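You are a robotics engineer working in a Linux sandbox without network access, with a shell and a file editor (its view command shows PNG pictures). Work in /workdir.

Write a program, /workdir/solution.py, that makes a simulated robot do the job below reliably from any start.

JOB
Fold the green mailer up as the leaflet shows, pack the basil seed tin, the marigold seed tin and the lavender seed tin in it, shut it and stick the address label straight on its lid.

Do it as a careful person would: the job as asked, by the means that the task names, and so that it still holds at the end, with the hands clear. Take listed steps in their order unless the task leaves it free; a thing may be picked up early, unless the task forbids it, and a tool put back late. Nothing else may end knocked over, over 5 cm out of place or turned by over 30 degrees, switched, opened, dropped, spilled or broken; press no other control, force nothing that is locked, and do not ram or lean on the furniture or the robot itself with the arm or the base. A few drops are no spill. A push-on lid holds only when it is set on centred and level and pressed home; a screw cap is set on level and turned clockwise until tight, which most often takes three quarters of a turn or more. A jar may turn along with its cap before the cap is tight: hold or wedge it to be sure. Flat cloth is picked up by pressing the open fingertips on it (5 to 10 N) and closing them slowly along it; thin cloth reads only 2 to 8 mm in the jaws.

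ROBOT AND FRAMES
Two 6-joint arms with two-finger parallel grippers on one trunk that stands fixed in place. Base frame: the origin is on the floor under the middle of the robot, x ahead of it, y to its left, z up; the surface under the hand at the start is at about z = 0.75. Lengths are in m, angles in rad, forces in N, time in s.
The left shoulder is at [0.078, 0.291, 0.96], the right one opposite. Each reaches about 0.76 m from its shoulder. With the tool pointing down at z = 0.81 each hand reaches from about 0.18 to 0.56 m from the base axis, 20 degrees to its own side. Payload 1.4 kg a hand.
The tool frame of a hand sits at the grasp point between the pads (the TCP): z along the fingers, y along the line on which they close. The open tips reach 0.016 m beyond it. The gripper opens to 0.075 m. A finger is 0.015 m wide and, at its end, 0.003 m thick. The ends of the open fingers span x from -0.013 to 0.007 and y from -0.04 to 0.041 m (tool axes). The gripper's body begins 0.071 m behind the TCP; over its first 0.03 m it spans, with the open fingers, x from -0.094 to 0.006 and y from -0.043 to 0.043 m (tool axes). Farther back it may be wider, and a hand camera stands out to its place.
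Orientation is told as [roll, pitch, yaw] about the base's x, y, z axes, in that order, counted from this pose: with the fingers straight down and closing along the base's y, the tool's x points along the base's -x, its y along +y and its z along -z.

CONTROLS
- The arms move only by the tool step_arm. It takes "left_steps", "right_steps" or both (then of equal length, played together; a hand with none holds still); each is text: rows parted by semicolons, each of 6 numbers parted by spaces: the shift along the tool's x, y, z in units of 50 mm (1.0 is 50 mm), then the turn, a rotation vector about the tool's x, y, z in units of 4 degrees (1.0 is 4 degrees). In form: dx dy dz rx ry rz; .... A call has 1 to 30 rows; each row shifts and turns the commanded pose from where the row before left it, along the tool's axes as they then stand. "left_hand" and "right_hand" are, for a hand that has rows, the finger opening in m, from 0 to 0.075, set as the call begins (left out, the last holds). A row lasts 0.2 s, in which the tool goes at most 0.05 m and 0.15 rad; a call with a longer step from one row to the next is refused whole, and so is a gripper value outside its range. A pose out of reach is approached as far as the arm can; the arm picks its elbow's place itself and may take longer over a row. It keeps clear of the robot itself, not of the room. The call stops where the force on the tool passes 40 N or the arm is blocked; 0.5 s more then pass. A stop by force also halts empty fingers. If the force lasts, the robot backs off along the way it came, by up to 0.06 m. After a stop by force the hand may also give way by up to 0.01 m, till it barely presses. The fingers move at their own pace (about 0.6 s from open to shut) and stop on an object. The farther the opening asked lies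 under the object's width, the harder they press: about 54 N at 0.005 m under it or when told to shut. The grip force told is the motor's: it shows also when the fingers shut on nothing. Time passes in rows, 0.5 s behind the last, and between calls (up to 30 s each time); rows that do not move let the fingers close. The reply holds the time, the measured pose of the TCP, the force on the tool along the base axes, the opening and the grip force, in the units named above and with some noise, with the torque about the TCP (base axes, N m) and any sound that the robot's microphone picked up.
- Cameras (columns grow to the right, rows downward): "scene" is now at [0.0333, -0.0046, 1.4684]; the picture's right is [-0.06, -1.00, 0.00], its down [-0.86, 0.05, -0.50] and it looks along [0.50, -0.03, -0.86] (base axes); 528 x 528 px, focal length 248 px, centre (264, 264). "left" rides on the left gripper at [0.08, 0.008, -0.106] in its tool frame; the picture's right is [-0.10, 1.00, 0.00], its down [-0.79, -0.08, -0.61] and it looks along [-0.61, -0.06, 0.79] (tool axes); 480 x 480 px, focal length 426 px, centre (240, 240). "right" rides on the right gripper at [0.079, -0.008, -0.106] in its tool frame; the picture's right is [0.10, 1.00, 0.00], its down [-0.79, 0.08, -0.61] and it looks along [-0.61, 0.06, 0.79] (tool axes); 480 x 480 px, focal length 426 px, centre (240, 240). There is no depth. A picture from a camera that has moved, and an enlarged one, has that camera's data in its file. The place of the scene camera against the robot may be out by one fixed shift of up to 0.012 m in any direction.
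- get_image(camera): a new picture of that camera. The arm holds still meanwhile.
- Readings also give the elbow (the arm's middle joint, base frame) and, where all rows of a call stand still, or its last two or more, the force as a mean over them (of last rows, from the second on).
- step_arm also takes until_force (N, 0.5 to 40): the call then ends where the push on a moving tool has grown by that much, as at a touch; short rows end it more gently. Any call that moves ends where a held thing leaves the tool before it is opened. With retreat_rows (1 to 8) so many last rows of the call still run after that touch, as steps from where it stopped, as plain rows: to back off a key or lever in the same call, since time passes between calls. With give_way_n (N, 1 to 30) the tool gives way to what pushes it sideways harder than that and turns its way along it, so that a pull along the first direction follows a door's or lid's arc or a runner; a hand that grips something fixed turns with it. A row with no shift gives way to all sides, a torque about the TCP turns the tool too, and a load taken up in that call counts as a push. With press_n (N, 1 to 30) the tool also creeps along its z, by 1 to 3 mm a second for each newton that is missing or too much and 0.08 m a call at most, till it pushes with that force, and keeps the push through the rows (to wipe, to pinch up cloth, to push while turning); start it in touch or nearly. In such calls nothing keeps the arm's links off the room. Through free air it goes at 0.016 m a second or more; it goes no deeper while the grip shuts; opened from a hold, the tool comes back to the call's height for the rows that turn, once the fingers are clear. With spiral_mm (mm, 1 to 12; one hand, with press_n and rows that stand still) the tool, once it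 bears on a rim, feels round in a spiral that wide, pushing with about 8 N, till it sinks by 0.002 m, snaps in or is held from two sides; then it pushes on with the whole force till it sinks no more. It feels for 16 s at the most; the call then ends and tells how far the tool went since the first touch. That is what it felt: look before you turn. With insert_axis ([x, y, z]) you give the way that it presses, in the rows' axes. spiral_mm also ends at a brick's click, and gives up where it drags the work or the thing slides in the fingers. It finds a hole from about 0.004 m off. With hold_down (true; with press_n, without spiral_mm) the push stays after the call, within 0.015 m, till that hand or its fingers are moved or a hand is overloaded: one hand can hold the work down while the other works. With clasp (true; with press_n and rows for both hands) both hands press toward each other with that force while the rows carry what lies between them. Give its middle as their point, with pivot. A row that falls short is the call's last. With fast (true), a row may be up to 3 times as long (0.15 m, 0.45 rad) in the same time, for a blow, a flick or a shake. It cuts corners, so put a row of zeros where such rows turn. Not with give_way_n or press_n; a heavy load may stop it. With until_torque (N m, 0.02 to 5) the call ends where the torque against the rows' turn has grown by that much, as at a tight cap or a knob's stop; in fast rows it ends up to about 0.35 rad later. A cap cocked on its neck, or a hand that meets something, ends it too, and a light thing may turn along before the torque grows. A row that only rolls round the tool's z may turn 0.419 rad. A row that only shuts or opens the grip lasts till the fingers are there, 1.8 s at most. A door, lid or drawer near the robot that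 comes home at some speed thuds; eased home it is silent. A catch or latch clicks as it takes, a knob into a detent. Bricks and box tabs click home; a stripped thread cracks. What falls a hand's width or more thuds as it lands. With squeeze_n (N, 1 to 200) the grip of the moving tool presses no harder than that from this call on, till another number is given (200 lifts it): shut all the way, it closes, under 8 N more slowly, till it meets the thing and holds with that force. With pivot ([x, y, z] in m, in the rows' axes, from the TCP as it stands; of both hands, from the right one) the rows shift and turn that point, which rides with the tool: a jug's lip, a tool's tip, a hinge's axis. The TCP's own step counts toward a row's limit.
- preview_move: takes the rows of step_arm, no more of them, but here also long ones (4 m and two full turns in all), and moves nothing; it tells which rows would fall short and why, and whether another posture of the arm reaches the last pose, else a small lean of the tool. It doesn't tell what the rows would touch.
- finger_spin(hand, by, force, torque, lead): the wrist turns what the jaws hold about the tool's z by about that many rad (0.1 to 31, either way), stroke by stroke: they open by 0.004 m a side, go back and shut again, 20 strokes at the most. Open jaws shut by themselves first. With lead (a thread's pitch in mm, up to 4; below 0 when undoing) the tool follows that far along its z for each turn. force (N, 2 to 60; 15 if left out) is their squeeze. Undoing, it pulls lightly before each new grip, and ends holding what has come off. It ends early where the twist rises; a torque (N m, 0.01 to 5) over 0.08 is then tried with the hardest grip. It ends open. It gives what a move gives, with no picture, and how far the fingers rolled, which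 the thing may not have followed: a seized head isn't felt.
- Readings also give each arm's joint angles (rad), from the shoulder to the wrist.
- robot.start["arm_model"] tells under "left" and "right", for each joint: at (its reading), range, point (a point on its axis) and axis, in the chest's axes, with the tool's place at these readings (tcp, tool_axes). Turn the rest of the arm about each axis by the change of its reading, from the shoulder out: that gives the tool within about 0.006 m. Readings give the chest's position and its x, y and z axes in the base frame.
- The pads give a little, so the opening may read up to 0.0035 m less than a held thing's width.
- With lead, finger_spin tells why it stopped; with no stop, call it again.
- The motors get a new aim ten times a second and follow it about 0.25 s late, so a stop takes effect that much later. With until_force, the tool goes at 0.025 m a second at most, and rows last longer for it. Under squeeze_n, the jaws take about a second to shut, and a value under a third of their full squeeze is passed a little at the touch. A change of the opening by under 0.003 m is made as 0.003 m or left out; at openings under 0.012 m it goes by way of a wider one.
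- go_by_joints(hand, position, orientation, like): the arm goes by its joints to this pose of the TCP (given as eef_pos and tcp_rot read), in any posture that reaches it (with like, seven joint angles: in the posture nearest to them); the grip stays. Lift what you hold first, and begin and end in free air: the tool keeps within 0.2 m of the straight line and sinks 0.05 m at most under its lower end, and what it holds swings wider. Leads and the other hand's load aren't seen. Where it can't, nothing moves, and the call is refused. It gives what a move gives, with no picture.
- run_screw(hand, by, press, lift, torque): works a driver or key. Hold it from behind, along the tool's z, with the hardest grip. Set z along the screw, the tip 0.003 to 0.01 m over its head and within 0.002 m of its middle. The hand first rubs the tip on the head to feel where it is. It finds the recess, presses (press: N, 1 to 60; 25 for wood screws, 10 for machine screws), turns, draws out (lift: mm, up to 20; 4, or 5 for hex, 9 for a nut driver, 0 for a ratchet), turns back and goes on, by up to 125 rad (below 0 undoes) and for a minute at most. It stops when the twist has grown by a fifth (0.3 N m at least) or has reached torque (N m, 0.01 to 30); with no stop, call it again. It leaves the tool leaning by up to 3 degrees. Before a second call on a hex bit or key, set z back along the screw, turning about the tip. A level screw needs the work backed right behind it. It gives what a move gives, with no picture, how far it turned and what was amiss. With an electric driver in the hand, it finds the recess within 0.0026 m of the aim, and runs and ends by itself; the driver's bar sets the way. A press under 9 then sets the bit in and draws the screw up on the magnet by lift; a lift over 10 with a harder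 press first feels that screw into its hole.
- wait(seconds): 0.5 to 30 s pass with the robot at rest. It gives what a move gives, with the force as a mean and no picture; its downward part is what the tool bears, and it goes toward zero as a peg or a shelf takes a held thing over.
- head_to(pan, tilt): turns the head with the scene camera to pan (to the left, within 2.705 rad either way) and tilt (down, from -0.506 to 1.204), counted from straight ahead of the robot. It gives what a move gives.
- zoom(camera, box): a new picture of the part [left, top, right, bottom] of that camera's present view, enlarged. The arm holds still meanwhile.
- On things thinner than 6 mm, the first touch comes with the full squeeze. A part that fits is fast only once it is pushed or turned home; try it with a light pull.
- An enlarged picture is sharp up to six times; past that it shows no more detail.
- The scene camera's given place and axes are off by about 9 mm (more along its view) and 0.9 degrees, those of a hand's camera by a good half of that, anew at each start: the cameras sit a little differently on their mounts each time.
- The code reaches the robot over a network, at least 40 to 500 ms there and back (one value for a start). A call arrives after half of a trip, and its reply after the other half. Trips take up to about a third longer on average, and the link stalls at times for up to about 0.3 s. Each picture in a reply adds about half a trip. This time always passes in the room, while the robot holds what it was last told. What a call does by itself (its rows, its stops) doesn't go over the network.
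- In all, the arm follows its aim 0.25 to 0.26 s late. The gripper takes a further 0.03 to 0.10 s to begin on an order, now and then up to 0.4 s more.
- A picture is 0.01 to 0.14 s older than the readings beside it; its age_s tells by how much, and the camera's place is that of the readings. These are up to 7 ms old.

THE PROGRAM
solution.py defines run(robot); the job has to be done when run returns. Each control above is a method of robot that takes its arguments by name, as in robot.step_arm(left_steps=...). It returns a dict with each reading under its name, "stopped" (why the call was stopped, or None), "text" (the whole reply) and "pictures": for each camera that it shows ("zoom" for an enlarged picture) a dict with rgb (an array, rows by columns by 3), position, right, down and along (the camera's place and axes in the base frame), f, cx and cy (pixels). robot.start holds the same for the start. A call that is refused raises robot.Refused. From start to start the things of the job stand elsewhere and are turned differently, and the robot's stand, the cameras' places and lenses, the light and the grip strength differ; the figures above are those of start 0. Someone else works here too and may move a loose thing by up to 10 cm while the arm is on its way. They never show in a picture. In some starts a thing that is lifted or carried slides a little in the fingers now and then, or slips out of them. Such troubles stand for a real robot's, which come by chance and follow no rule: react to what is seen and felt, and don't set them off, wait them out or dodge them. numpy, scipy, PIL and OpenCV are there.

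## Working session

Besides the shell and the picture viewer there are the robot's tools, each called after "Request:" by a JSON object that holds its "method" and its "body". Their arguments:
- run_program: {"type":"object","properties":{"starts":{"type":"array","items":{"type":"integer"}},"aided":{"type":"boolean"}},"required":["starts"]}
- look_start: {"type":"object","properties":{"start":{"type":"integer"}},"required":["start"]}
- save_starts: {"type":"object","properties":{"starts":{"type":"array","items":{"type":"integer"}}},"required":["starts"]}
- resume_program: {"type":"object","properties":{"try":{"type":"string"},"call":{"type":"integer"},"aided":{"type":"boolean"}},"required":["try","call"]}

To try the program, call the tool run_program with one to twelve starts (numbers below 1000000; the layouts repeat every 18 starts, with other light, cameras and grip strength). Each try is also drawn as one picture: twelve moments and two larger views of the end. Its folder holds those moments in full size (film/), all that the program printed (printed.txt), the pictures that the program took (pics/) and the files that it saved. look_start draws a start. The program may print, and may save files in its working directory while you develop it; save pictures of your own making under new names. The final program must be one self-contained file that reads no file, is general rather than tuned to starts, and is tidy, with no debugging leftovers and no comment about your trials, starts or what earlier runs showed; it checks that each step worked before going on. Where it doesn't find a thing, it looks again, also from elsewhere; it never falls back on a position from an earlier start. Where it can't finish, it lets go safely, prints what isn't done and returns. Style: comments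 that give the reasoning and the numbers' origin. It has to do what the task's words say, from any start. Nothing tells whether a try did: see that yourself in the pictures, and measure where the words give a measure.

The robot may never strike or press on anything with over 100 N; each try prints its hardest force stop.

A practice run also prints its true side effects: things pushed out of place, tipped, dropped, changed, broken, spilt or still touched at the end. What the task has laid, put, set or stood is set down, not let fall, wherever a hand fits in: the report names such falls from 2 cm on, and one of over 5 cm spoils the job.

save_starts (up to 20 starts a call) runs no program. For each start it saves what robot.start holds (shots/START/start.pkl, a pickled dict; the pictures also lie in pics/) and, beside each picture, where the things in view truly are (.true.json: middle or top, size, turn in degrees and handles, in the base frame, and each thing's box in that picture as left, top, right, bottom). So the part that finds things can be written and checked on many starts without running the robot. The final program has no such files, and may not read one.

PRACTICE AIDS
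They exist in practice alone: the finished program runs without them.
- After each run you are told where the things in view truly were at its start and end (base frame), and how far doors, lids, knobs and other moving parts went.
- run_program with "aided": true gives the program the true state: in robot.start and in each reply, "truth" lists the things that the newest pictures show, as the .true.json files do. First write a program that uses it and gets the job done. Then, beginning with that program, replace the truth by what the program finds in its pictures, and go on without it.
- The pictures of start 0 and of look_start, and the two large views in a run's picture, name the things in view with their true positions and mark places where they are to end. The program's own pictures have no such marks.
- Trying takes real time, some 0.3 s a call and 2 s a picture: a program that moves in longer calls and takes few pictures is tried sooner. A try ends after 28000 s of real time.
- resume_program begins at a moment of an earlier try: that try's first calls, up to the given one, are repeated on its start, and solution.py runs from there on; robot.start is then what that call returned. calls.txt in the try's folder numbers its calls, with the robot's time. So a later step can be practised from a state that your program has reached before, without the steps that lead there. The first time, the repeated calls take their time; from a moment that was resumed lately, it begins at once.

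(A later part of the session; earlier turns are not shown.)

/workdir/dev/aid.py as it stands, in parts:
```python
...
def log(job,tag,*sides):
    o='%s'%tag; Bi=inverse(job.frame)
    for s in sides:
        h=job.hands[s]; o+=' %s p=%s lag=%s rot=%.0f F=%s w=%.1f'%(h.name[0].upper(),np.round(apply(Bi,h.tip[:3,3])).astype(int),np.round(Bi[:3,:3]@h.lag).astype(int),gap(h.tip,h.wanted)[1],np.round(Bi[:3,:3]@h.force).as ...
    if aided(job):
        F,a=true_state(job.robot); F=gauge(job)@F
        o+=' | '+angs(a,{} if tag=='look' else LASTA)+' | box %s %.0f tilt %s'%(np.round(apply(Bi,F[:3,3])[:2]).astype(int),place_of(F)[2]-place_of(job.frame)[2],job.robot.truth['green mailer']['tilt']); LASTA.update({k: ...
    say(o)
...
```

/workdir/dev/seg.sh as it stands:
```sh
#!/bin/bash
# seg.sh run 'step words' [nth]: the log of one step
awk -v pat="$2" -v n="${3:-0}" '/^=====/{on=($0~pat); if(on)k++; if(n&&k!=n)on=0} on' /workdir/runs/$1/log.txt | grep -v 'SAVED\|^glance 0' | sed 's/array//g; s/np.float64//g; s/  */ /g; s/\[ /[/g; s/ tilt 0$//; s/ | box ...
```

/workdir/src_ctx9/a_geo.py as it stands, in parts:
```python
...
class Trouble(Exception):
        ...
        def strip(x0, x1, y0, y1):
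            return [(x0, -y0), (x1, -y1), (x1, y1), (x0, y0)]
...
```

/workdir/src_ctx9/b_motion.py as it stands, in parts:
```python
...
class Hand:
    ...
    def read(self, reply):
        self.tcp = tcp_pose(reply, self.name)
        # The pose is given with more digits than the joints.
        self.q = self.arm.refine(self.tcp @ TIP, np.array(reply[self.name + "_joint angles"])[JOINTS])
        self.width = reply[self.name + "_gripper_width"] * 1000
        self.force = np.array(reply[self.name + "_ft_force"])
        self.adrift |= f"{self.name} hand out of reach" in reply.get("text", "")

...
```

```bash
cd /workdir; for r in 078_start36 084_start116 085_start140 085_start143; do awk '/^=====/{s=$0} /would meet/{print FILENAME, s, $0}' runs/$r/log.txt | sed 's/out of reach, approached as far as the arm can//' | cut -c1-230; done;  for r in runs/08[4-7]*; do awk '/^=====/{s=$0} /robot.s body/{print FILENAME, s, $0}' $r/log.txt | sed 's/out of reach, approached as far as the arm can//' | cut -c1-230; done; grep -n "teams(" src/*.py | cut -c1-200; W=200 dev/seg.sh 087_start169 'shut the lid' 3 | head -40;  W=200 dev/seg.sh 087_start168 'shut the lid' 4 | head -30; W=200 dev/seg.sh 087_start173 'shut the lid' 2 | head -24
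```

```text
runs/078_start36/log.txt ===== fold up the front wall    SAYS 46 right hand : row 7 (row 7: the arm would meet the other arm; short by 0.007 m and 0.087 rad)
runs/084_start116/log.txt ===== fold up the front wall    SAYS 225 left hand : row 5 (row 5: the arm would meet the other arm; short by 0.009 m and 0.0 rad)
runs/085_start140/log.txt ===== fold in the right front ear    SAYS 360 right hand : row 1 (row 1: the arm would meet the other arm; short by 0.007 m and 0.035 rad)
runs/085_start143/log.txt ===== roll over the left side wall    SAYS 756 right hand : row 4 (row 4: the arm would meet the other arm; short by 0.023 m and 0.07 rad)
src/b_motion.py:131:def teams(workers, helpers, room=3):
src/d_moves.py:42:        return teams(*[holds(side, [(side * 62, 0, 51)], 9, leans=(12, 22), twists=(0, -90, 90)) for side in (RIGHT, LEFT)], 20)
src/e_job.py:188:        (worker, holder), = self.place_for(teams(workers, holders))
src/e_job.py:244:        (_, holder), = self.place_for(teams([worker], holds(LEFT, [(x, -17, 2) for x in (0, -40, 40)], 16, {"front": 88, "back": 150, "lid": -80})))
src/e_job.py:281:        (_, holder), = self.place_for(teams([worker], self.floor_holds(-side, 12)))
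src/e_job.py:316:        (_, holder), = self.place_for(teams([worker], self.floor_holds(-side, 12)))
src/e_job.py:327:        return [team[1] for team in self.place_for(teams([roller], self.floor_holds(-side, 18)), teams([presser], far))]
===== shut the lid
way 1.00 (40, 1, 0)
place [413. 61. 25.] 0.80
w62 L p=[-4 -4 127] lag=[0 -18 -7] rot=4 F=[-2 2 5] w=54.4 | lid=19 tuck=84
TROUBLE the lid did not follow R p=[74 -42 52] lag=[0 0 -2] F=[3 -3 20] w=0.0 L p=[-4 -4 127] lag=[0 -18 -7] rot=4 F=[-2 2 5] w=54.4 |
 [m4 #6]
seen [412. 61. 25.] front=89 back=90 lid=8 tuck=74 Rfe=90 Rbe=90 Ro=90 Rt=90 Ri=90 Rw=93 Lfe=90 Lbe=90 Lo=90 Lt=90 Li=90 Lw=83
look | front=90 back=91 lid=6 tuck=73 Rfe=90 Rbe=90 Ro=90 Rt=96 Ri=85 Rw=94 Lfe=90 Lbe=90 Lo=90 Lt=95 Li=84 Lw=88
OFF [1. 0. 0.] Lw 88(-5)
===== shut the lid
way 1.00 (40, 1, 0)
place [425. 27. 24.] 0.95
w62 L p=[-4 -22 120] lag=[-1 0 0] F=[-1 -1 0] w=62.6 | lid=33 tuck=76
w52 L p=[-4 -20 119] lag=[0 2 0] F=[-2 -1 0] w=52.4 | lid=36
w43 L p=[-5 -18 118] lag=[0 2 -2] F=[-1 -2 0] w=43.5 | lid=37
w40 L p=[-6 -13 112] lag=[2 -1 2] F=[2 3 1] w=39.8 | tuck=102
w35 L p=[-7 -14 111] lag=[2 1 1] F=[3 1 1] w=35.0 | tuck=109
w31 L p=[-8 -14 108] lag=[3 3 2] F=[2 1 1] w=30.9 | lid=40 tuck=116
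w27 L p=[-8 -11 107] lag=[4 3 2] F=[3 0 2] w=27.2 | tuck=125
 [m4 #9]
wedge L p=[-8 -12 107] lag=[0 0 0] F=[1 0 0] w=27.2 R p=[75 -40 49] lag=[-1 -2 1] F=[1 0 18] w=0.0 |
left L p=[-8 -12 108] lag=[0 1 -1] F=[0 1 0] w=27.2 |
w27 L p=[-8 -19 99] lag=[0 1 0] F=[2 1 1] w=27.5 | lid=48
w27 L p=[-8 -24 88] lag=[0 1 0] F=[2 0 2] w=27.5 | lid=57
w27 L p=[-9 -29 76] lag=[0 0 1] F=[0 -1 0] w=27.5 | lid=65
w27 L p=[-9 -31 65] lag=[1 0 1] F=[1 -1 2] w=27.5 | lid=72 tuck=124 | box [-3 2] 0
 [m4 #10]
in L p=[-9 -31 65] lag=[1 0 1] F=[1 -1 2] w=27.5 | | box [-3 2] 0
w34 L p=[-5 -31 70] lag=[1 -3 -1] F=[-2 1 0] w=34.7 | lid=68 tuck=110
w42 L p=[-4 -38 72] lag=[-1 -2 -1] F=[0 1 -1] w=41.8 | front=90 tuck=103
w52 L p=[-3 -48 72] lag=[-2 1 0] F=[-2 -1 1] w=51.7 | lid=73 | box [1 -1] 2
w60 L p=[-3 -51 65] lag=[-1 -1 -1] F=[-2 -1 1] w=59.8 | lid=79 tuck=99 | box [1 -1] 2
w60 L p=[-3 -55 55] lag=[-2 2 -1] F=[0 2 2] w=59.8 | lid=87 tuck=92 | box [1 -1] 2
pressed L p=[-9 -56 47] lag=[4 3 7] F=[1 0 16] w=59.5 | lid=91 tuck=88 | box [0 -3] 1
 [m4 #11]
aside left lid 90 tuck 90 tracker 92
 [m4 #12]
seen [424. 26. 25.] front=89 back=90 lid=90 tuck=90 Rfe=90 Rbe=90 Ro=90 Rt=90 Ri=90 Rw=90 Lfe=90 Lbe=90 Lo=90 Lt=90 Li=90 Lw=90
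look | front=89 back=91 lid=91 tuck=88 Rfe=90 Rbe=90 Ro=90 Rt=96 Ri=84 Rw=93 Lfe=90 Lbe=90 Lo=90 Lt=96 Li=84 Lw=88
===== shut the lid
way 0.71 (40, 1, 20)
place [385. 15. 28.] 1.00
w62 L p=[-4 -21 119] lag=[-1 -1 1] F=[-1 -1 0] w=63.0 | lid=32 Rt=96 Ri=85
w52 L p=[-4 -17 120] lag=[-1 -1 -1] F=[-2 -1 1] w=53.8 | tuck=79
w43 L p=[-4 -15 116] lag=[-1 -1 0] F=[0 -2 2] w=42.6 | lid=36 tuck=84
w40 L p=[-6 -14 113] lag=[1 -1 1] F=[3 0 1] w=38.6 | tuck=100
w35 L p=[-7 -15 111] lag=[2 2 1] F=[3 1 2] w=34.7 | lid=39 tuck=105
w31 L p=[-7 -15 110] lag=[2 4 1] F=[2 0 2] w=30.8 | lid=41 tuck=111
w27 L p=[-7 -12 110] lag=[3 4 -1] F=[2 -1 2] w=26.9 | tuck=119
 [m4 #1]
wedge L p=[-7 -13 110] lag=[-1 0 1] F=[-2 -1 1] w=26.9 R p=[75 -42 48] lag=[-1 1 2] F=[-1 1 18] w=0.0 |
left L p=[-6 -13 110] lag=[-1 1 1] F=[-2 -1 0] w=27.2 |
w27 L p=[-6 -20 103] lag=[-1 1 -1] F=[3 0 2] w=27.2 | lid=46
w27 L p=[-7 -28 91] lag=[0 3 1] F=[0 0 2] w=27.2 | lid=55 tuck=116
w27 L p=[-7 -32 80] lag=[0 2 0] F=[0 0 2] w=27.2 | lid=63
w27 L p=[-8 -35 67] lag=[1 1 1] F=[0 0 1] w=27.2 | lid=71 | box [-1 3] 1
 [m4 #2]
in L p=[-8 -35 67] lag=[1 1 1] F=[0 0 1] w=27.2 | | box [-1 4] -0
w34 L p=[-5 -32 72] lag=[0 -2 -3] F=[-1 1 0] w=34.2 | lid=68 tuck=102 | box [0 5] -0
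w42 L p=[-5 -37 72] lag=[1 -3 -1] F=[1 1 0] w=42.3 | lid=70 | box [0 5] -0
w52 L p=[-5 -46 71] lag=[0 0 0] F=[-1 0 0] w=52.4 | lid=73 | box [-1 3] 1
w60 L p=[-4 -53 64] lag=[0 0 1] F=[-1 0 2] w=60.5 | lid=80 tuck=98
w60 L p=[-4 -55 57] lag=[-1 2 -3] F=[-1 1 2] w=60.2 | lid=85 tuck=94
```

```bash
cd /workdir; grep -n 'SAVED\|=====' runs/087_start169/log.txt | paste - - | grep -A3 'lift the lid' | head -4 | cut -c1-150; python3 - <<'E'
import re
for run in('087_start169','087_start168'):
    L=open('/workdir/runs/%s/log.txt'%run).read()
    for m in list(re.finditer(r'===== shut the lid\nSAVED s\d+ call (\d+)',L))[1:4]:
        n=int(m[1]); print(run,n)
        for l in open('/workdir/runs/%s/forces.txt'%run):
            k=int(l.split()[0])
            if n+9<=k<=n+14: print('  ',re.sub(' +',' ',l.strip()))
E
grep -h '^w62' runs/08[4-7]*/log.txt | sed 's/  */ /g' | cut -c1-120
```

```text
411:SAVED s29 call 1124 t=2125	444:===== lift the lid for another try
445:SAVED s30 call 1168 t=2207	454:===== shut the lid
455:SAVED s31 call 1197 t=2269	465:===== lift the lid for another try
466:SAVED s32 call 1219 t=2319	475:===== shut the lid
087_start169 1124
   1133 step l L [386 69 882] F[0 0 0] w72 R [402 -35 816] F[ 0 -1 20] w0
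   1134 step l L [385 69 882] F[-2 1 0] w72 R [402 -35 816] F[ 0 -2 20] w0
   1135 step l L [385 68 882] F[-3 2 0] w63 R [402 -35 816] F[ 0 -2 19] w0
   1136 step l L [387 69 881] F[-1 0 0] w51 R [402 -35 816] F[ 0 -3 19] w0
   1137 step l L [390 70 880] F[-1 0 0] w43 R [402 -35 816] F[-1 -2 20] w0
   1138 step l L [395 72 875] F[-1 0 2] w42 R [402 -35 816] F[ 0 -2 19] w0
087_start169 1197
   1206 step l L [467 132 933] F[-2 1 -1] w72 R [397 -36 816] F[ 0 -2 19] w0
   1207 step l L [380 68 883] F[-1 1 0] w72 R [397 -36 816] F[ 0 -2 19] w0
   1208 step l L [380 68 883] F[0 1 0] w72 R [397 -36 816] F[ 0 -1 20] w0
   1209 step l L [394 74 889] F[0 2 5] w54 R [397 -36 816] F[ 0 -4 20] w0
   1210 step l L [395 76 888] F[-1 1 0] w67 R [397 -36 816] F[-1 -1 19] w0
   1211 step l L [393 96 950] F[ 0 0 -1] w67 R [397 -36 816] F[ 0 -2 19] w0
087_start169 1245
   1254 step l L [378 68 883] F[-1 1 0] w72 R [395 -36 816] F[ 0 -2 20] w0
   1255 step l L [383 69 885] F[-2 1 1] w61 R [395 -36 816] F[ 0 -2 20] w0
   1256 step l L [386 70 887] F[-2 1 4] w59 R [395 -36 816] F[ 0 -2 20] w0
   1257 step l L [389 72 887] F[ 0 0 -1] w71 R [395 -36 816] F[ 0 -2 19] w0
   1258 step l L [388 92 949] F[ 0 -1 -1] w71 R [395 -36 816] F[ 0 -2 19] w0
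   1259 step l L [388 92 993] F[-3 0 -1] w71 R [395 -36 816] F[ 0 -2 21] w0
087_start168 1116
   1125 step l L [508 105 926] F[-2 1 0] w72 R [423 -61 816] F[ 0 -1 18] w0
   1126 step l L [406 30 889] F[ 0 1 -1] w72 R [423 -61 816] F[ 0 -1 18] w0
   1127 step l L [405 30 889] F[-1 1 0] w72 R [423 -61 816] F[ 1 -1 20] w0
   1128 step l L [406 29 888] F[-2 2 0] w62 R [423 -61 816] F[ 1 -2 18] w0
   1129 step l L [407 29 886] F[-2 1 0] w53 R [423 -61 816] F[ 0 0 19] w0
   1130 step l L [408 30 884] F[0 0 1] w44 R [423 -61 816] F[ 1 -1 19] w0
087_start168 1189
   1198 step l L [494 97 936] F[-2 0 -1] w72 R [417 -61 814] F[ 0 0 17] w0
   1199 step l L [400 29 887] F[-2 1 0] w72 R [417 -61 814] F[ 0 0 17] w0
   1200 step l L [400 29 887] F[-1 1 0] w72 R [417 -60 814] F[ 1 0 18] w0
   1201 step l L [407 28 891] F[-1 2 1] w61 R [417 -60 814] F[ 0 0 18] w0
   1202 step l L [411 30 893] F[0 2 3] w58 R [417 -60 814] F[ 0 0 17] w0
   1203 step l L [411 30 892] F[0 1 6] w58 R [417 -60 814] F[ 0 0 17] w0
087_start168 1238
   1247 step l L [499 98 935] F[-5 2 -1] w72 R [420 -63 816] F[ 0 0 17] w0
   1248 step l L [400 28 888] F[-3 2 0] w72 R [420 -63 816] F[ 1 -1 19] w0
   1249 step l L [400 28 888] F[-1 1 0] w72 R [420 -63 816] F[ 0 0 18] w0
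   1250 step l L [402 26 888] F[-1 0 0] w63 R [420 -63 816] F[ 1 0 20] w0
   1251 step l L [404 27 886] F[-2 1 0] w52 R [420 -63 816] F[ 1 0 18] w0
   1252 step l L [406 28 885] F[-2 0 0] w44 R [420 -63 816] F[ 0 -1 18] w0
w62 L p=[ -3 -19 121] lag=[-1 -3 -1] rot=1 F=[-3 -1 0] w=62.7 | lid=31 | box [-1 -2] -1 tilt 0
w62 L p=[ -3 -19 121] lag=[-1 -3 0] rot=1 F=[-2 -1 -1] w=62.3 | lid=33 | box [-3 -1] 0 tilt 0
w62 L p=[ -4 -39 93] lag=[ 0 -1 0] rot=0 F=[-3 -1 0] w=61.9 | tuck=72 | box [-2 0] 0 tilt 0
w62 L p=[ -4 -19 121] lag=[ 0 -3 -1] rot=0 F=[-1 -1 0] w=62.4 | lid=33 | box [-1 -1] -0 tilt 0
w62 L p=[ -6 -21 120] lag=[ 2 -1 0] rot=1 F=[-2 -2 0] w=62.0 | lid=34 Rt=96 Ri=85 | box [-1 1] -1 tilt 0
w62 L p=[ -7 -40 89] lag=[ 3 -2 1] rot=0 F=[-2 -1 1] w=63.0 | tuck=72 | box [-1 0] -1 tilt 0
w62 L p=[ -7 -39 93] lag=[ 3 -1 0] rot=0 F=[-2 -1 0] w=63.5 | | box [-1 0] -0 tilt 0
w62 L p=[ -6 -42 90] lag=[2 0 0] rot=0 F=[-2 -2 1] w=62.8 | tuck=72 | box [-1 0] -1 tilt 0
w62 L p=[ -8 -42 88] lag=[3 0 1] rot=0 F=[-1 -2 0] w=61.7 | | box [1 0] -0 tilt 0
w62 L p=[ -4 -21 120] lag=[ 0 -1 0] rot=0 F=[-3 -1 0] w=62.2 | lid=33 | box [-1 -1] 0 tilt 0
w62 L p=[ -3 -16 124] lag=[-2 -6 -3] rot=1 F=[-3 0 2] w=60.9 | lid=27 tuck=68 | box [-1 -2] -0 tilt 0
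w62 L p=[ -4 -22 120] lag=[-1 0 0] rot=1 F=[-1 -1 0] w=62.6 | lid=33 tuck=76 | box [-1 -2] 0 tilt 0
w62 L p=[ -5 -21 120] lag=[0 0 0] rot=1 F=[-4 -2 0] w=63.2 | lid=35 | box [-2 0] -0 tilt 0
w62 L p=[ -4 -4 127] lag=[ 0 -18 -7] rot=4 F=[-2 2 5] w=54.4 | lid=19 tuck=84 | box [-2 0] 0 tilt 0
w62 L p=[ -4 -16 123] lag=[ 0 -5 -3] rot=1 F=[-3 -1 2] w=61.2 | lid=30 tuck=67 | box [-1 -1] -0 tilt 0
w62 L p=[ -4 -17 124] lag=[ 0 -5 -4] rot=1 F=[-3 -1 1] w=61.0 | lid=30 tuck=65 | box [-1 0] -0 tilt 0
w62 L p=[ -5 -17 124] lag=[ 1 -5 -3] rot=1 F=[-3 -1 1] w=60.8 | lid=30 tuck=66 | box [-1 0] -0 tilt 0
w62 L p=[ -4 -17 123] lag=[ 0 -5 -3] rot=1 F=[-3 -1 3] w=61.2 | lid=31 tuck=66 | box [-1 0] -0 tilt 0
w62 L p=[ -4 -21 119] lag=[-1 -1 1] rot=1 F=[-1 -1 0] w=63.0 | lid=32 Rt=96 Ri=85 | box [0 0] -0 tilt 0
```

```bash
cd /workdir; W=200 dev/seg.sh 087_start173 'stick' | grep -v '^ .m[0-9]' | head -24; awk '$1>=1242 && $1<=1256' runs/087_start173/forces.txt | sed 's/  */ /g' | cut -c1-130;  W=200 dev/seg.sh 087_start173 'front wall' 3 | head -30; for d in runs/087_*; do grep -h '^opened\|^swung\|^f[0-9][0-9] ' $d/log.txt | sed 's/  */ /g; s/\[ /[/g; s/rot=[0-9] //; s/w=5[0-9.]* //; s/ | box \[-\?[012] -\?[012]\] -\?[01]//; s/tilt 0//' | cut -c1-90; done
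```

```text
===== stick on the label
way 0.69 (40, 1, 20)
place [387. 16. 29.] 1.00
way 0.70 (40, 1, 20)
 label [311. -124. 75.] yaw -29 tilt 0 [0.824, 0.826]
confirm label [([2., -1., 0.])]
 SAYS 1251 stopped in row 1 (right hand): the force on the tool passed its limit at 40 N
TROUBLE a move was stopped: stopped in row 1 (right hand): the force on the tool passed its limit at 40 N
aside left lid 81 tuck 97 tracker 92
seen [387. 16. 29.] front=89 back=90 lid=90 tuck=90 Rfe=90 Rbe=90 Ro=90 Rt=90 Ri=90 Rw=90 Lfe=90 Lbe=90 Lo=90 Lt=90 Li=90 Lw=90
look | front=89 back=91 lid=92 tuck=88 Rfe=90 Rbe=90 Ro=90 Rt=95 Ri=85 Rw=94 Lfe=90 Lbe=90 Lo=90 Lt=95 Li=84 Lw=96
===== stick on the label
way 0.69 (40, 1, 20)
place [387. 16. 29.] 1.00
way 0.68 (40, 1, 20)
 label [312. -122. 75.] yaw -30 tilt 0 [0.825, 0.826]
confirm label [([3., -1., 0.])]
label pinched R p=[296 -149 88] lag=[-3 -4 -11] rot=2 F=[-1 -6 7] w=0.3 |
 label [290. -162. 157.] yaw -31 tilt 48 [0.873, 0.942]
above R p=[14 -10 157] lag=[6 3 2] F=[0 -1 0] w=0.3 |
 label [16. 17. 131.] yaw -1 tilt 47 [0.847, 0.916]
close R p=[20 -7 124] lag=[0 0 0] F=[0 0 -1] w=0.3 |
 label [25. 20. 97.] yaw -1 tilt 47 [0.812, 0.881]
laid R p=[22 -30 63] lag=[-2 -1 0] F=[0 0 1] w=0.3 |
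1242 step l L [221 467 989] F[2 0 0] w75 R [ 219 -470 990] F[ 1 -1 1] w0 
1244 step r L [221 468 989] F[0 0 0] w75 R [ 329 -344 876] F[0 0 0] w30 
1247 step r L [221 467 988] F[0 0 0] w75 R [ 364 -327 847] F[-2 0 1] w30 
1248 step r L [221 467 988] F[0 0 1] w75 R [ 367 -331 849] F[0 0 1] w30 
1249 step r L [221 467 988] F[1 0 0] w75 R [ 366 -328 848] F[0 0 1] w30 
1250 step r L [221 468 988] F[0 0 0] w75 R [ 371 -322 838] F[-1 0 1] w30 
1251 step r L [221 468 988] F[0 0 0] w75 R [ 375 -322 851] F[0 0 0] w0 stopped in row 1 (right hand): the force on the tool passed
1252 step r L [221 468 988] F[0 0 0] w75 R [ 375 -322 851] F[0 0 0] w12 
1253 step r L [221 468 988] F[0 0 0] w75 R [ 336 -343 890] F[ 0 1 -1] w12 
1254 step r L [221 468 988] F[0 0 0] w75 R [ 337 -343 933] F[ 0 0 -1] w12 
1255 step r L [221 468 988] F[0 0 0] w75 R [ 223 -466 990] F[0 0 0] w12 
1256 go_b L [221 468 988] F[0 0 0] w75 R [ 221 -466 989] F[0 1 0] w12 
===== fold up the front wall
place [331. 52. -42.] 0.67
 left [-70. -103. 0.] [0.09 0. 1. ] 20 holder [-0.21 -0.37 -0.91] [0.87 -0.5 -0. ]
 SAYS 181 stopped in row 1 (right hand): the force on the tool passed its limit at 40 N
squeezed -1.8 slid 16.0 L p=[-72 -81 -5] lag=[-1 6 6] F=[-1 -2 27] w=40.6 | | box [0 5] -1
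pried L p=[-74 -67 -1] lag=[0 -8 7] rot=2 F=[-1 0 20] w=17.9 | | box [0 5] -1
pry rest L p=[-71 -78 28] lag=[-3 3 3] F=[0 0 -1] w=74.5 | | box [0 5] -1
squeezed -1.0 slid 2.1 L p=[-75 -74 -2] lag=[2 -1 4] F=[0 -2 22] w=52.1 | | box [0 5] -1
pried L p=[-77 -49 -1] lag=[3 -22 20] rot=5 F=[0 0 11] w=0.0 | front=6 | box [0 5] -1
pry rest L p=[-72 -72 44] lag=[-1 1 0] F=[0 0 -1] w=73.9 | | box [0 5] -1
squeezed -1.8 slid 8.5 L p=[-74 -77 -3] lag=[0 1 4] F=[-1 1 19] w=48.7 | | box [1 4] 0
pried L p=[-75 -68 9] lag=[1 -3 9] F=[0 -3 16] w=46.8 | front=37 | box [1 4] 0
pry rest L p=[-73 -73 43] lag=[-1 2 0] F=[0 0 0] w=74.2 | front=16 | box [0 5] -1
squeezed -1.8 slid 7.8 L p=[-74 -78 -3] lag=[0 2 4] F=[-2 1 21] w=45.9 | | box [1 4] 0
pried L p=[-74 -68 9] lag=[1 -3 10] F=[1 -1 17] w=45.6 | front=45 | box [1 4] 0
 SAYS 222 stopped in row 3 (left hand): the held thing left the tool; the commanded pose is now the measured one
pry rest L p=[-73 -72 44] lag=[-1 1 0] F=[1 0 -1] w=74.2 | front=23 | box [1 4] 0
touch z=1.8 L p=[-74 -95 7] lag=[-1 1 -2] F=[-2 -4 11] w=41.4 | | box [1 4] 0
under L p=[-75 -82 8] lag=[-1 1 2] F=[-1 -2 3] w=41.7 | | box [1 4] 0
 [m0 #4]
set L p=[-75 -3 27] lag=[-1 1 0] F=[0 0 -1] w=41.4 R p=[56 27 -1] lag=[-1 -4 3] F=[-1 2 22] w=0.0 | | box [1 4] 0
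 [m0 #5]
seen [333. 50. -42.] front=22 lid=2 Rfe=2 Rbe=-2 Rw=-4 Lbe=2 Lw=2
look | front=23
opened R p=[110 -13 32] lag=[0 1 0] F=[-5 1 -1] | Rt=44 Ri=129 tilt 1
swung R p=[80 7 48] lag=[-2 1 1] F=[-7 0 -2] | Rt=53 Ri=126 Lo=2 tilt 2
f12 R p=[82 3 37] lag=[-4 5 3] F=[-7 0 13] | Rt=55 Ri=125 Lo=-0 
f20 R p=[83 0 32] lag=[-4 8 8] F=[-8 -1 20] | Rt=65 Ri=115 
f26 R p=[82 -2 28] lag=[-4 10 11] F=[-7 0 24] | Rt=83 Ri=98 
f32 R p=[82 -3 27] lag=[-4 11 13] F=[-7 1 28] | Rt=88 Ri=92 
opened L p=[-109 -13 31] lag=[-1 1 1] F=[4 4 -1] | Lt=37 Li=132 tilt 1
swung L p=[-83 8 46] lag=[5 1 2] F=[6 1 0] | Lt=50 Li=128 tilt 2
f12 L p=[-84 4 34] lag=[6 4 6] F=[7 -1 14] | Lt=62 Li=118 
f20 L p=[-84 1 28] lag=[6 7 12] F=[6 -4 23] | Lt=88 Li=92 
opened R p=[109 -14 31] lag=[0 2 1] F=[-4 2 -2] | Rt=45 Ri=129 
swung R p=[80 8 48] lag=[-2 1 1] F=[-7 0 -1] | Rt=53 Ri=126 Lo=2 tilt 2
f12 R p=[84 6 38] lag=[-6 3 1] F=[-6 -4 15] | Rt=58 Ri=121 Lo=-0 
f20 R p=[86 3 34] lag=[-8 6 6] F=[-7 -3 22] | Rt=69 Ri=111 
f26 R p=[86 2 32] lag=[-8 6 8] F=[-7 -4 28] | Rt=88 Ri=92 
opened L p=[-108 -12 32] lag=[-2 0 -1] F=[3 2 -2] | Ri=88 Lt=33 
swung L p=[-83 10 49] lag=[5 -2 0] F=[5 -1 2] | Lt=43 Li=131 
f12 L p=[-85 6 35] lag=[7 2 5] F=[6 -2 14] | Lt=77 Li=103 
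f20 L p=[-88 4 31] lag=[10 4 9] F=[6 -3 23] | Lt=88 Li=92 
opened R p=[109 -13 30] lag=[1 0 1] F=[-4 2 -1] | Rt=41 
swung R p=[82 5 44] lag=[-4 3 5] F=[-6 -1 0] | Rt=53 Ri=127 tilt 1
f12 R p=[82 3 36] lag=[-4 5 4] F=[-8 -2 15] | Rt=57 Ri=123 
f20 R p=[83 0 30] lag=[-4 8 10] F=[-8 -2 23] | Rt=67 Ri=113 
f26 R p=[83 -3 25] lag=[-5 11 15] F=[-9 0 25] | Rt=87 Ri=93 
f32 R p=[82 -4 23] lag=[-4 12 17] F=[-10 -1 31] | Rt=90 Ri=91 
opened L p=[-109 -12 30] lag=[-1 0 2] F=[4 2 -2] | Lt=41 Li=131 tilt 1
swung L p=[-82 7 48] lag=[4 1 1] F=[6 0 0] | Lt=53 Li=127 | box [-3 1] 0 tilt 3
f12 L p=[-85 5 34] lag=[7 3 5] F=[7 0 12] | Lt=56 Li=123 | box [-4 2] 0 
f20 L p=[-85 2 29] lag=[7 6 11] F=[8 2 19] | Lt=88 Li=92 | box [-4 2] 0 
```

```bash
cd /workdir; wc -l src/*; cat dev/mk.sh; cat dev/z1.py; cat dev/z2.py; grep -n "^    def \|^def \|^class " src/e_job.py src/d_moves.py
```

```text
   325 src/a_geo.py
   452 src/b_motion.py
   355 src/c_sight.py
   182 src/c_things.py
   253 src/d_moves.py
   208 src/e_eyes.py
   800 src/e_job.py
  2575 total
#!/bin/bash
cd /workdir; cat src/a_geo.py src/b_motion.py src/c_sight.py src/c_things.py src/d_moves.py src/e_eyes.py src/e_job.py dev/aid.py "$@" > solution.py; python3 -m py_compile solution.py
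def run(robot):
    dev_work(dev_survey(robot))
_shut,_wedge,_wing=Job.shut,wedge,Job.fold_wing
def shut(self,side):
    global wedge
    if self.edge>300 and not self.tries['shut the lid']: wedge=lambda o,t:_wedge(o,min(t,80)); say('INJECT miss')
    try: _shut(self,side)
    finally: wedge=_wedge
def fold_wing(self,side):
    global wing_push
    wp=wing_push
    if self.edge>300 and side==LEFT and not self.tries['fold in the left wing']: wing_push=lambda s,a:wp(s,a+18*max(0,a-100)/57); say('INJECT overfold')
    try: _wing(self,side)
    finally: wing_push=wp
Job.shut,Job.fold_wing=shut,fold_wing
def run(robot):
    dev_work(dev_survey(robot))
src/e_job.py:9:class Moved(Exception):
src/e_job.py:13:class Worker(Watcher):
src/e_job.py:16:    def go(self, side, goal, width=None):
src/e_job.py:19:    def to(self, side, *goals, **options):
src/e_job.py:22:    def force_to(self, side, goals, limit, **options):
src/e_job.py:25:    def at(self, side):
src/e_job.py:28:    def reach(self, side, goal):
src/e_job.py:34:    def lift_off(self, side, height=70):
src/e_job.py:38:    def let_go_floor(self, side):
src/e_job.py:42:    def set_down(self, side, goal, width, force, above=65, back=0):
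src/e_job.py:52:    def hold(self, role, above=65):
src/e_job.py:55:    def floor_holds(self, side, force):
src/e_job.py:58:    def pinch(self, side, what):
src/e_job.py:64:    def place_for(self, *parts):
src/e_job.py:87:    def best_way(self, side, ways, width, thing):
src/e_job.py:97:    def drag(self, frames, *team):
src/e_job.py:119:    def carry(self, frames, role):
src/e_job.py:136:    def pry(self, side, edge, times=1):
src/e_job.py:164:    def get_under(self, side, edge):
src/e_job.py:178:class Job(Worker):
src/e_job.py:179:    def __init__(self, robot):
src/e_job.py:184:    def fold_front(self):
src/e_job.py:209:    def take_flat_lid(self):
src/e_job.py:242:    def fold_back(self):
src/e_job.py:272:    def fold_ear(self, side, wall):
src/e_job.py:299:    def stand_wall(self, side, wall, seconds=.5):
src/e_job.py:313:    def raise_wall(self, side, wall):
src/e_job.py:321:    def place_for_side(self, side):
src/e_job.py:329:    def crease_roll(self, side):
src/e_job.py:358:    def lift_outer_wall(self, side):
src/e_job.py:371:    def close_side(self, side):
src/e_job.py:383:    def press_home(self, side, holder):
src/e_job.py:410:    def fold_side(self, side):
src/e_job.py:422:    def opened(self):
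src/e_job.py:425:    def lid_team(self, side, out, *more):
src/e_job.py:430:    def take_lid(self, side, out):
src/e_job.py:442:    def fold_wing(self, side):
src/e_job.py:483:    def fold_tuck(self, side):
src/e_job.py:499:    def find_tin(self, name):
src/e_job.py:508:    def holds_tin(self):
src/e_job.py:511:    def put_tin(self, place):
src/e_job.py:518:    def pack_tin(self, name):
src/e_job.py:550:    def reopen(self):
src/e_job.py:572:    def shut_parts(self, side):
src/e_job.py:578:    def lead_lid(self, side, tip, width, **options):
src/e_job.py:585:    def shut(self, side):
src/e_job.py:620:    def stroke_off(self, side):
src/e_job.py:626:    def dab_part(self):
src/e_job.py:629:    def press_lid(self, ys=(-40,)):
src/e_job.py:643:    def label_grip(self):
src/e_job.py:646:    def label_parts(self):
src/e_job.py:652:    def peel_label(self):
src/e_job.py:678:    def stick_label(self):
src/e_job.py:710:    def rub_label(self):
src/e_job.py:715:    def duties(self):
src/e_job.py:747:    def withdraw(self):
src/e_job.py:760:    def work(self):
src/e_job.py:782:    def give_up(self):
src/e_job.py:792:def run(robot):
src/d_moves.py:8:def lean(right, back):
src/d_moves.py:13:def back_off(distance):
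src/d_moves.py:17:def touching(point, back, camera, finger=None, width=0):
src/d_moves.py:24:def along(keys, parts):
src/d_moves.py:29:def holds(side, spots, force, *states, leans=(14, 25, 36), twists=(0, -45, 45, -90, 90)):
src/d_moves.py:39:def drag_grips(angles):
src/d_moves.py:48:def wall_grips(angles):
src/d_moves.py:57:class Edge:
src/d_moves.py:63:    def __init__(self, point, outward, span, camera, camera_lean, slope=30, first_tilt=-1.8):
src/d_moves.py:67:    def pry(self, tilt):
src/d_moves.py:73:    def lift(self, inward, z):
src/d_moves.py:78:    def role(self, side, *poses):
src/d_moves.py:89:def side_edge(side):
src/d_moves.py:93:def front_arc(edge, angle):
src/d_moves.py:98:def lid_grasp(back, lid, x=-15, y=TUCK_Y - 11):
src/d_moves.py:103:def ear_push(side, wall, angle, wall_angle):
src/d_moves.py:117:def ear_grasp(side, wall, wall_angle):
src/d_moves.py:124:def inner_wall(side, outer, roll):
src/d_moves.py:129:def on_inner_wall(side, outer, roll, depth):
src/d_moves.py:133:def rim_push(side, roll, overlap, off=0):
src/d_moves.py:139:def face_push(side, roll):
src/d_moves.py:143:def inner_grasp(side, outer, roll):
src/d_moves.py:147:def straddle(side, outer, height, slope, width):
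src/d_moves.py:153:def ridge_press(side, swing, height, width=58):
src/d_moves.py:160:def ridge_hold(side, y=0):
src/d_moves.py:165:def ridge_holder(side):
src/d_moves.py:171:def lid_poses(opened, tuck=0):
src/d_moves.py:176:def tuck_grasp(side, out, opened=90, tuck=0):
src/d_moves.py:181:def over_tuck(side, out, opened, tuck):
src/d_moves.py:187:def wing_push(side, angle):
src/d_moves.py:194:def wing_pull(side, angle):
src/d_moves.py:200:def lid_push(side, opened, width, forward):
src/d_moves.py:208:def lid_lift(side, angle):
src/d_moves.py:213:def wedge(opened, tuck):
src/d_moves.py:218:def tin_grasp(foot, toward):
src/d_moves.py:234:def label_pinch(tip, ahead, pitch, camera, swing):
src/d_moves.py:240:def label_peel(label, grip):
src/d_moves.py:247:def label_lay(slope, grip, free=80):
src/d_moves.py:252:def lid_touch(side, x, y, out=25, back=0):
```

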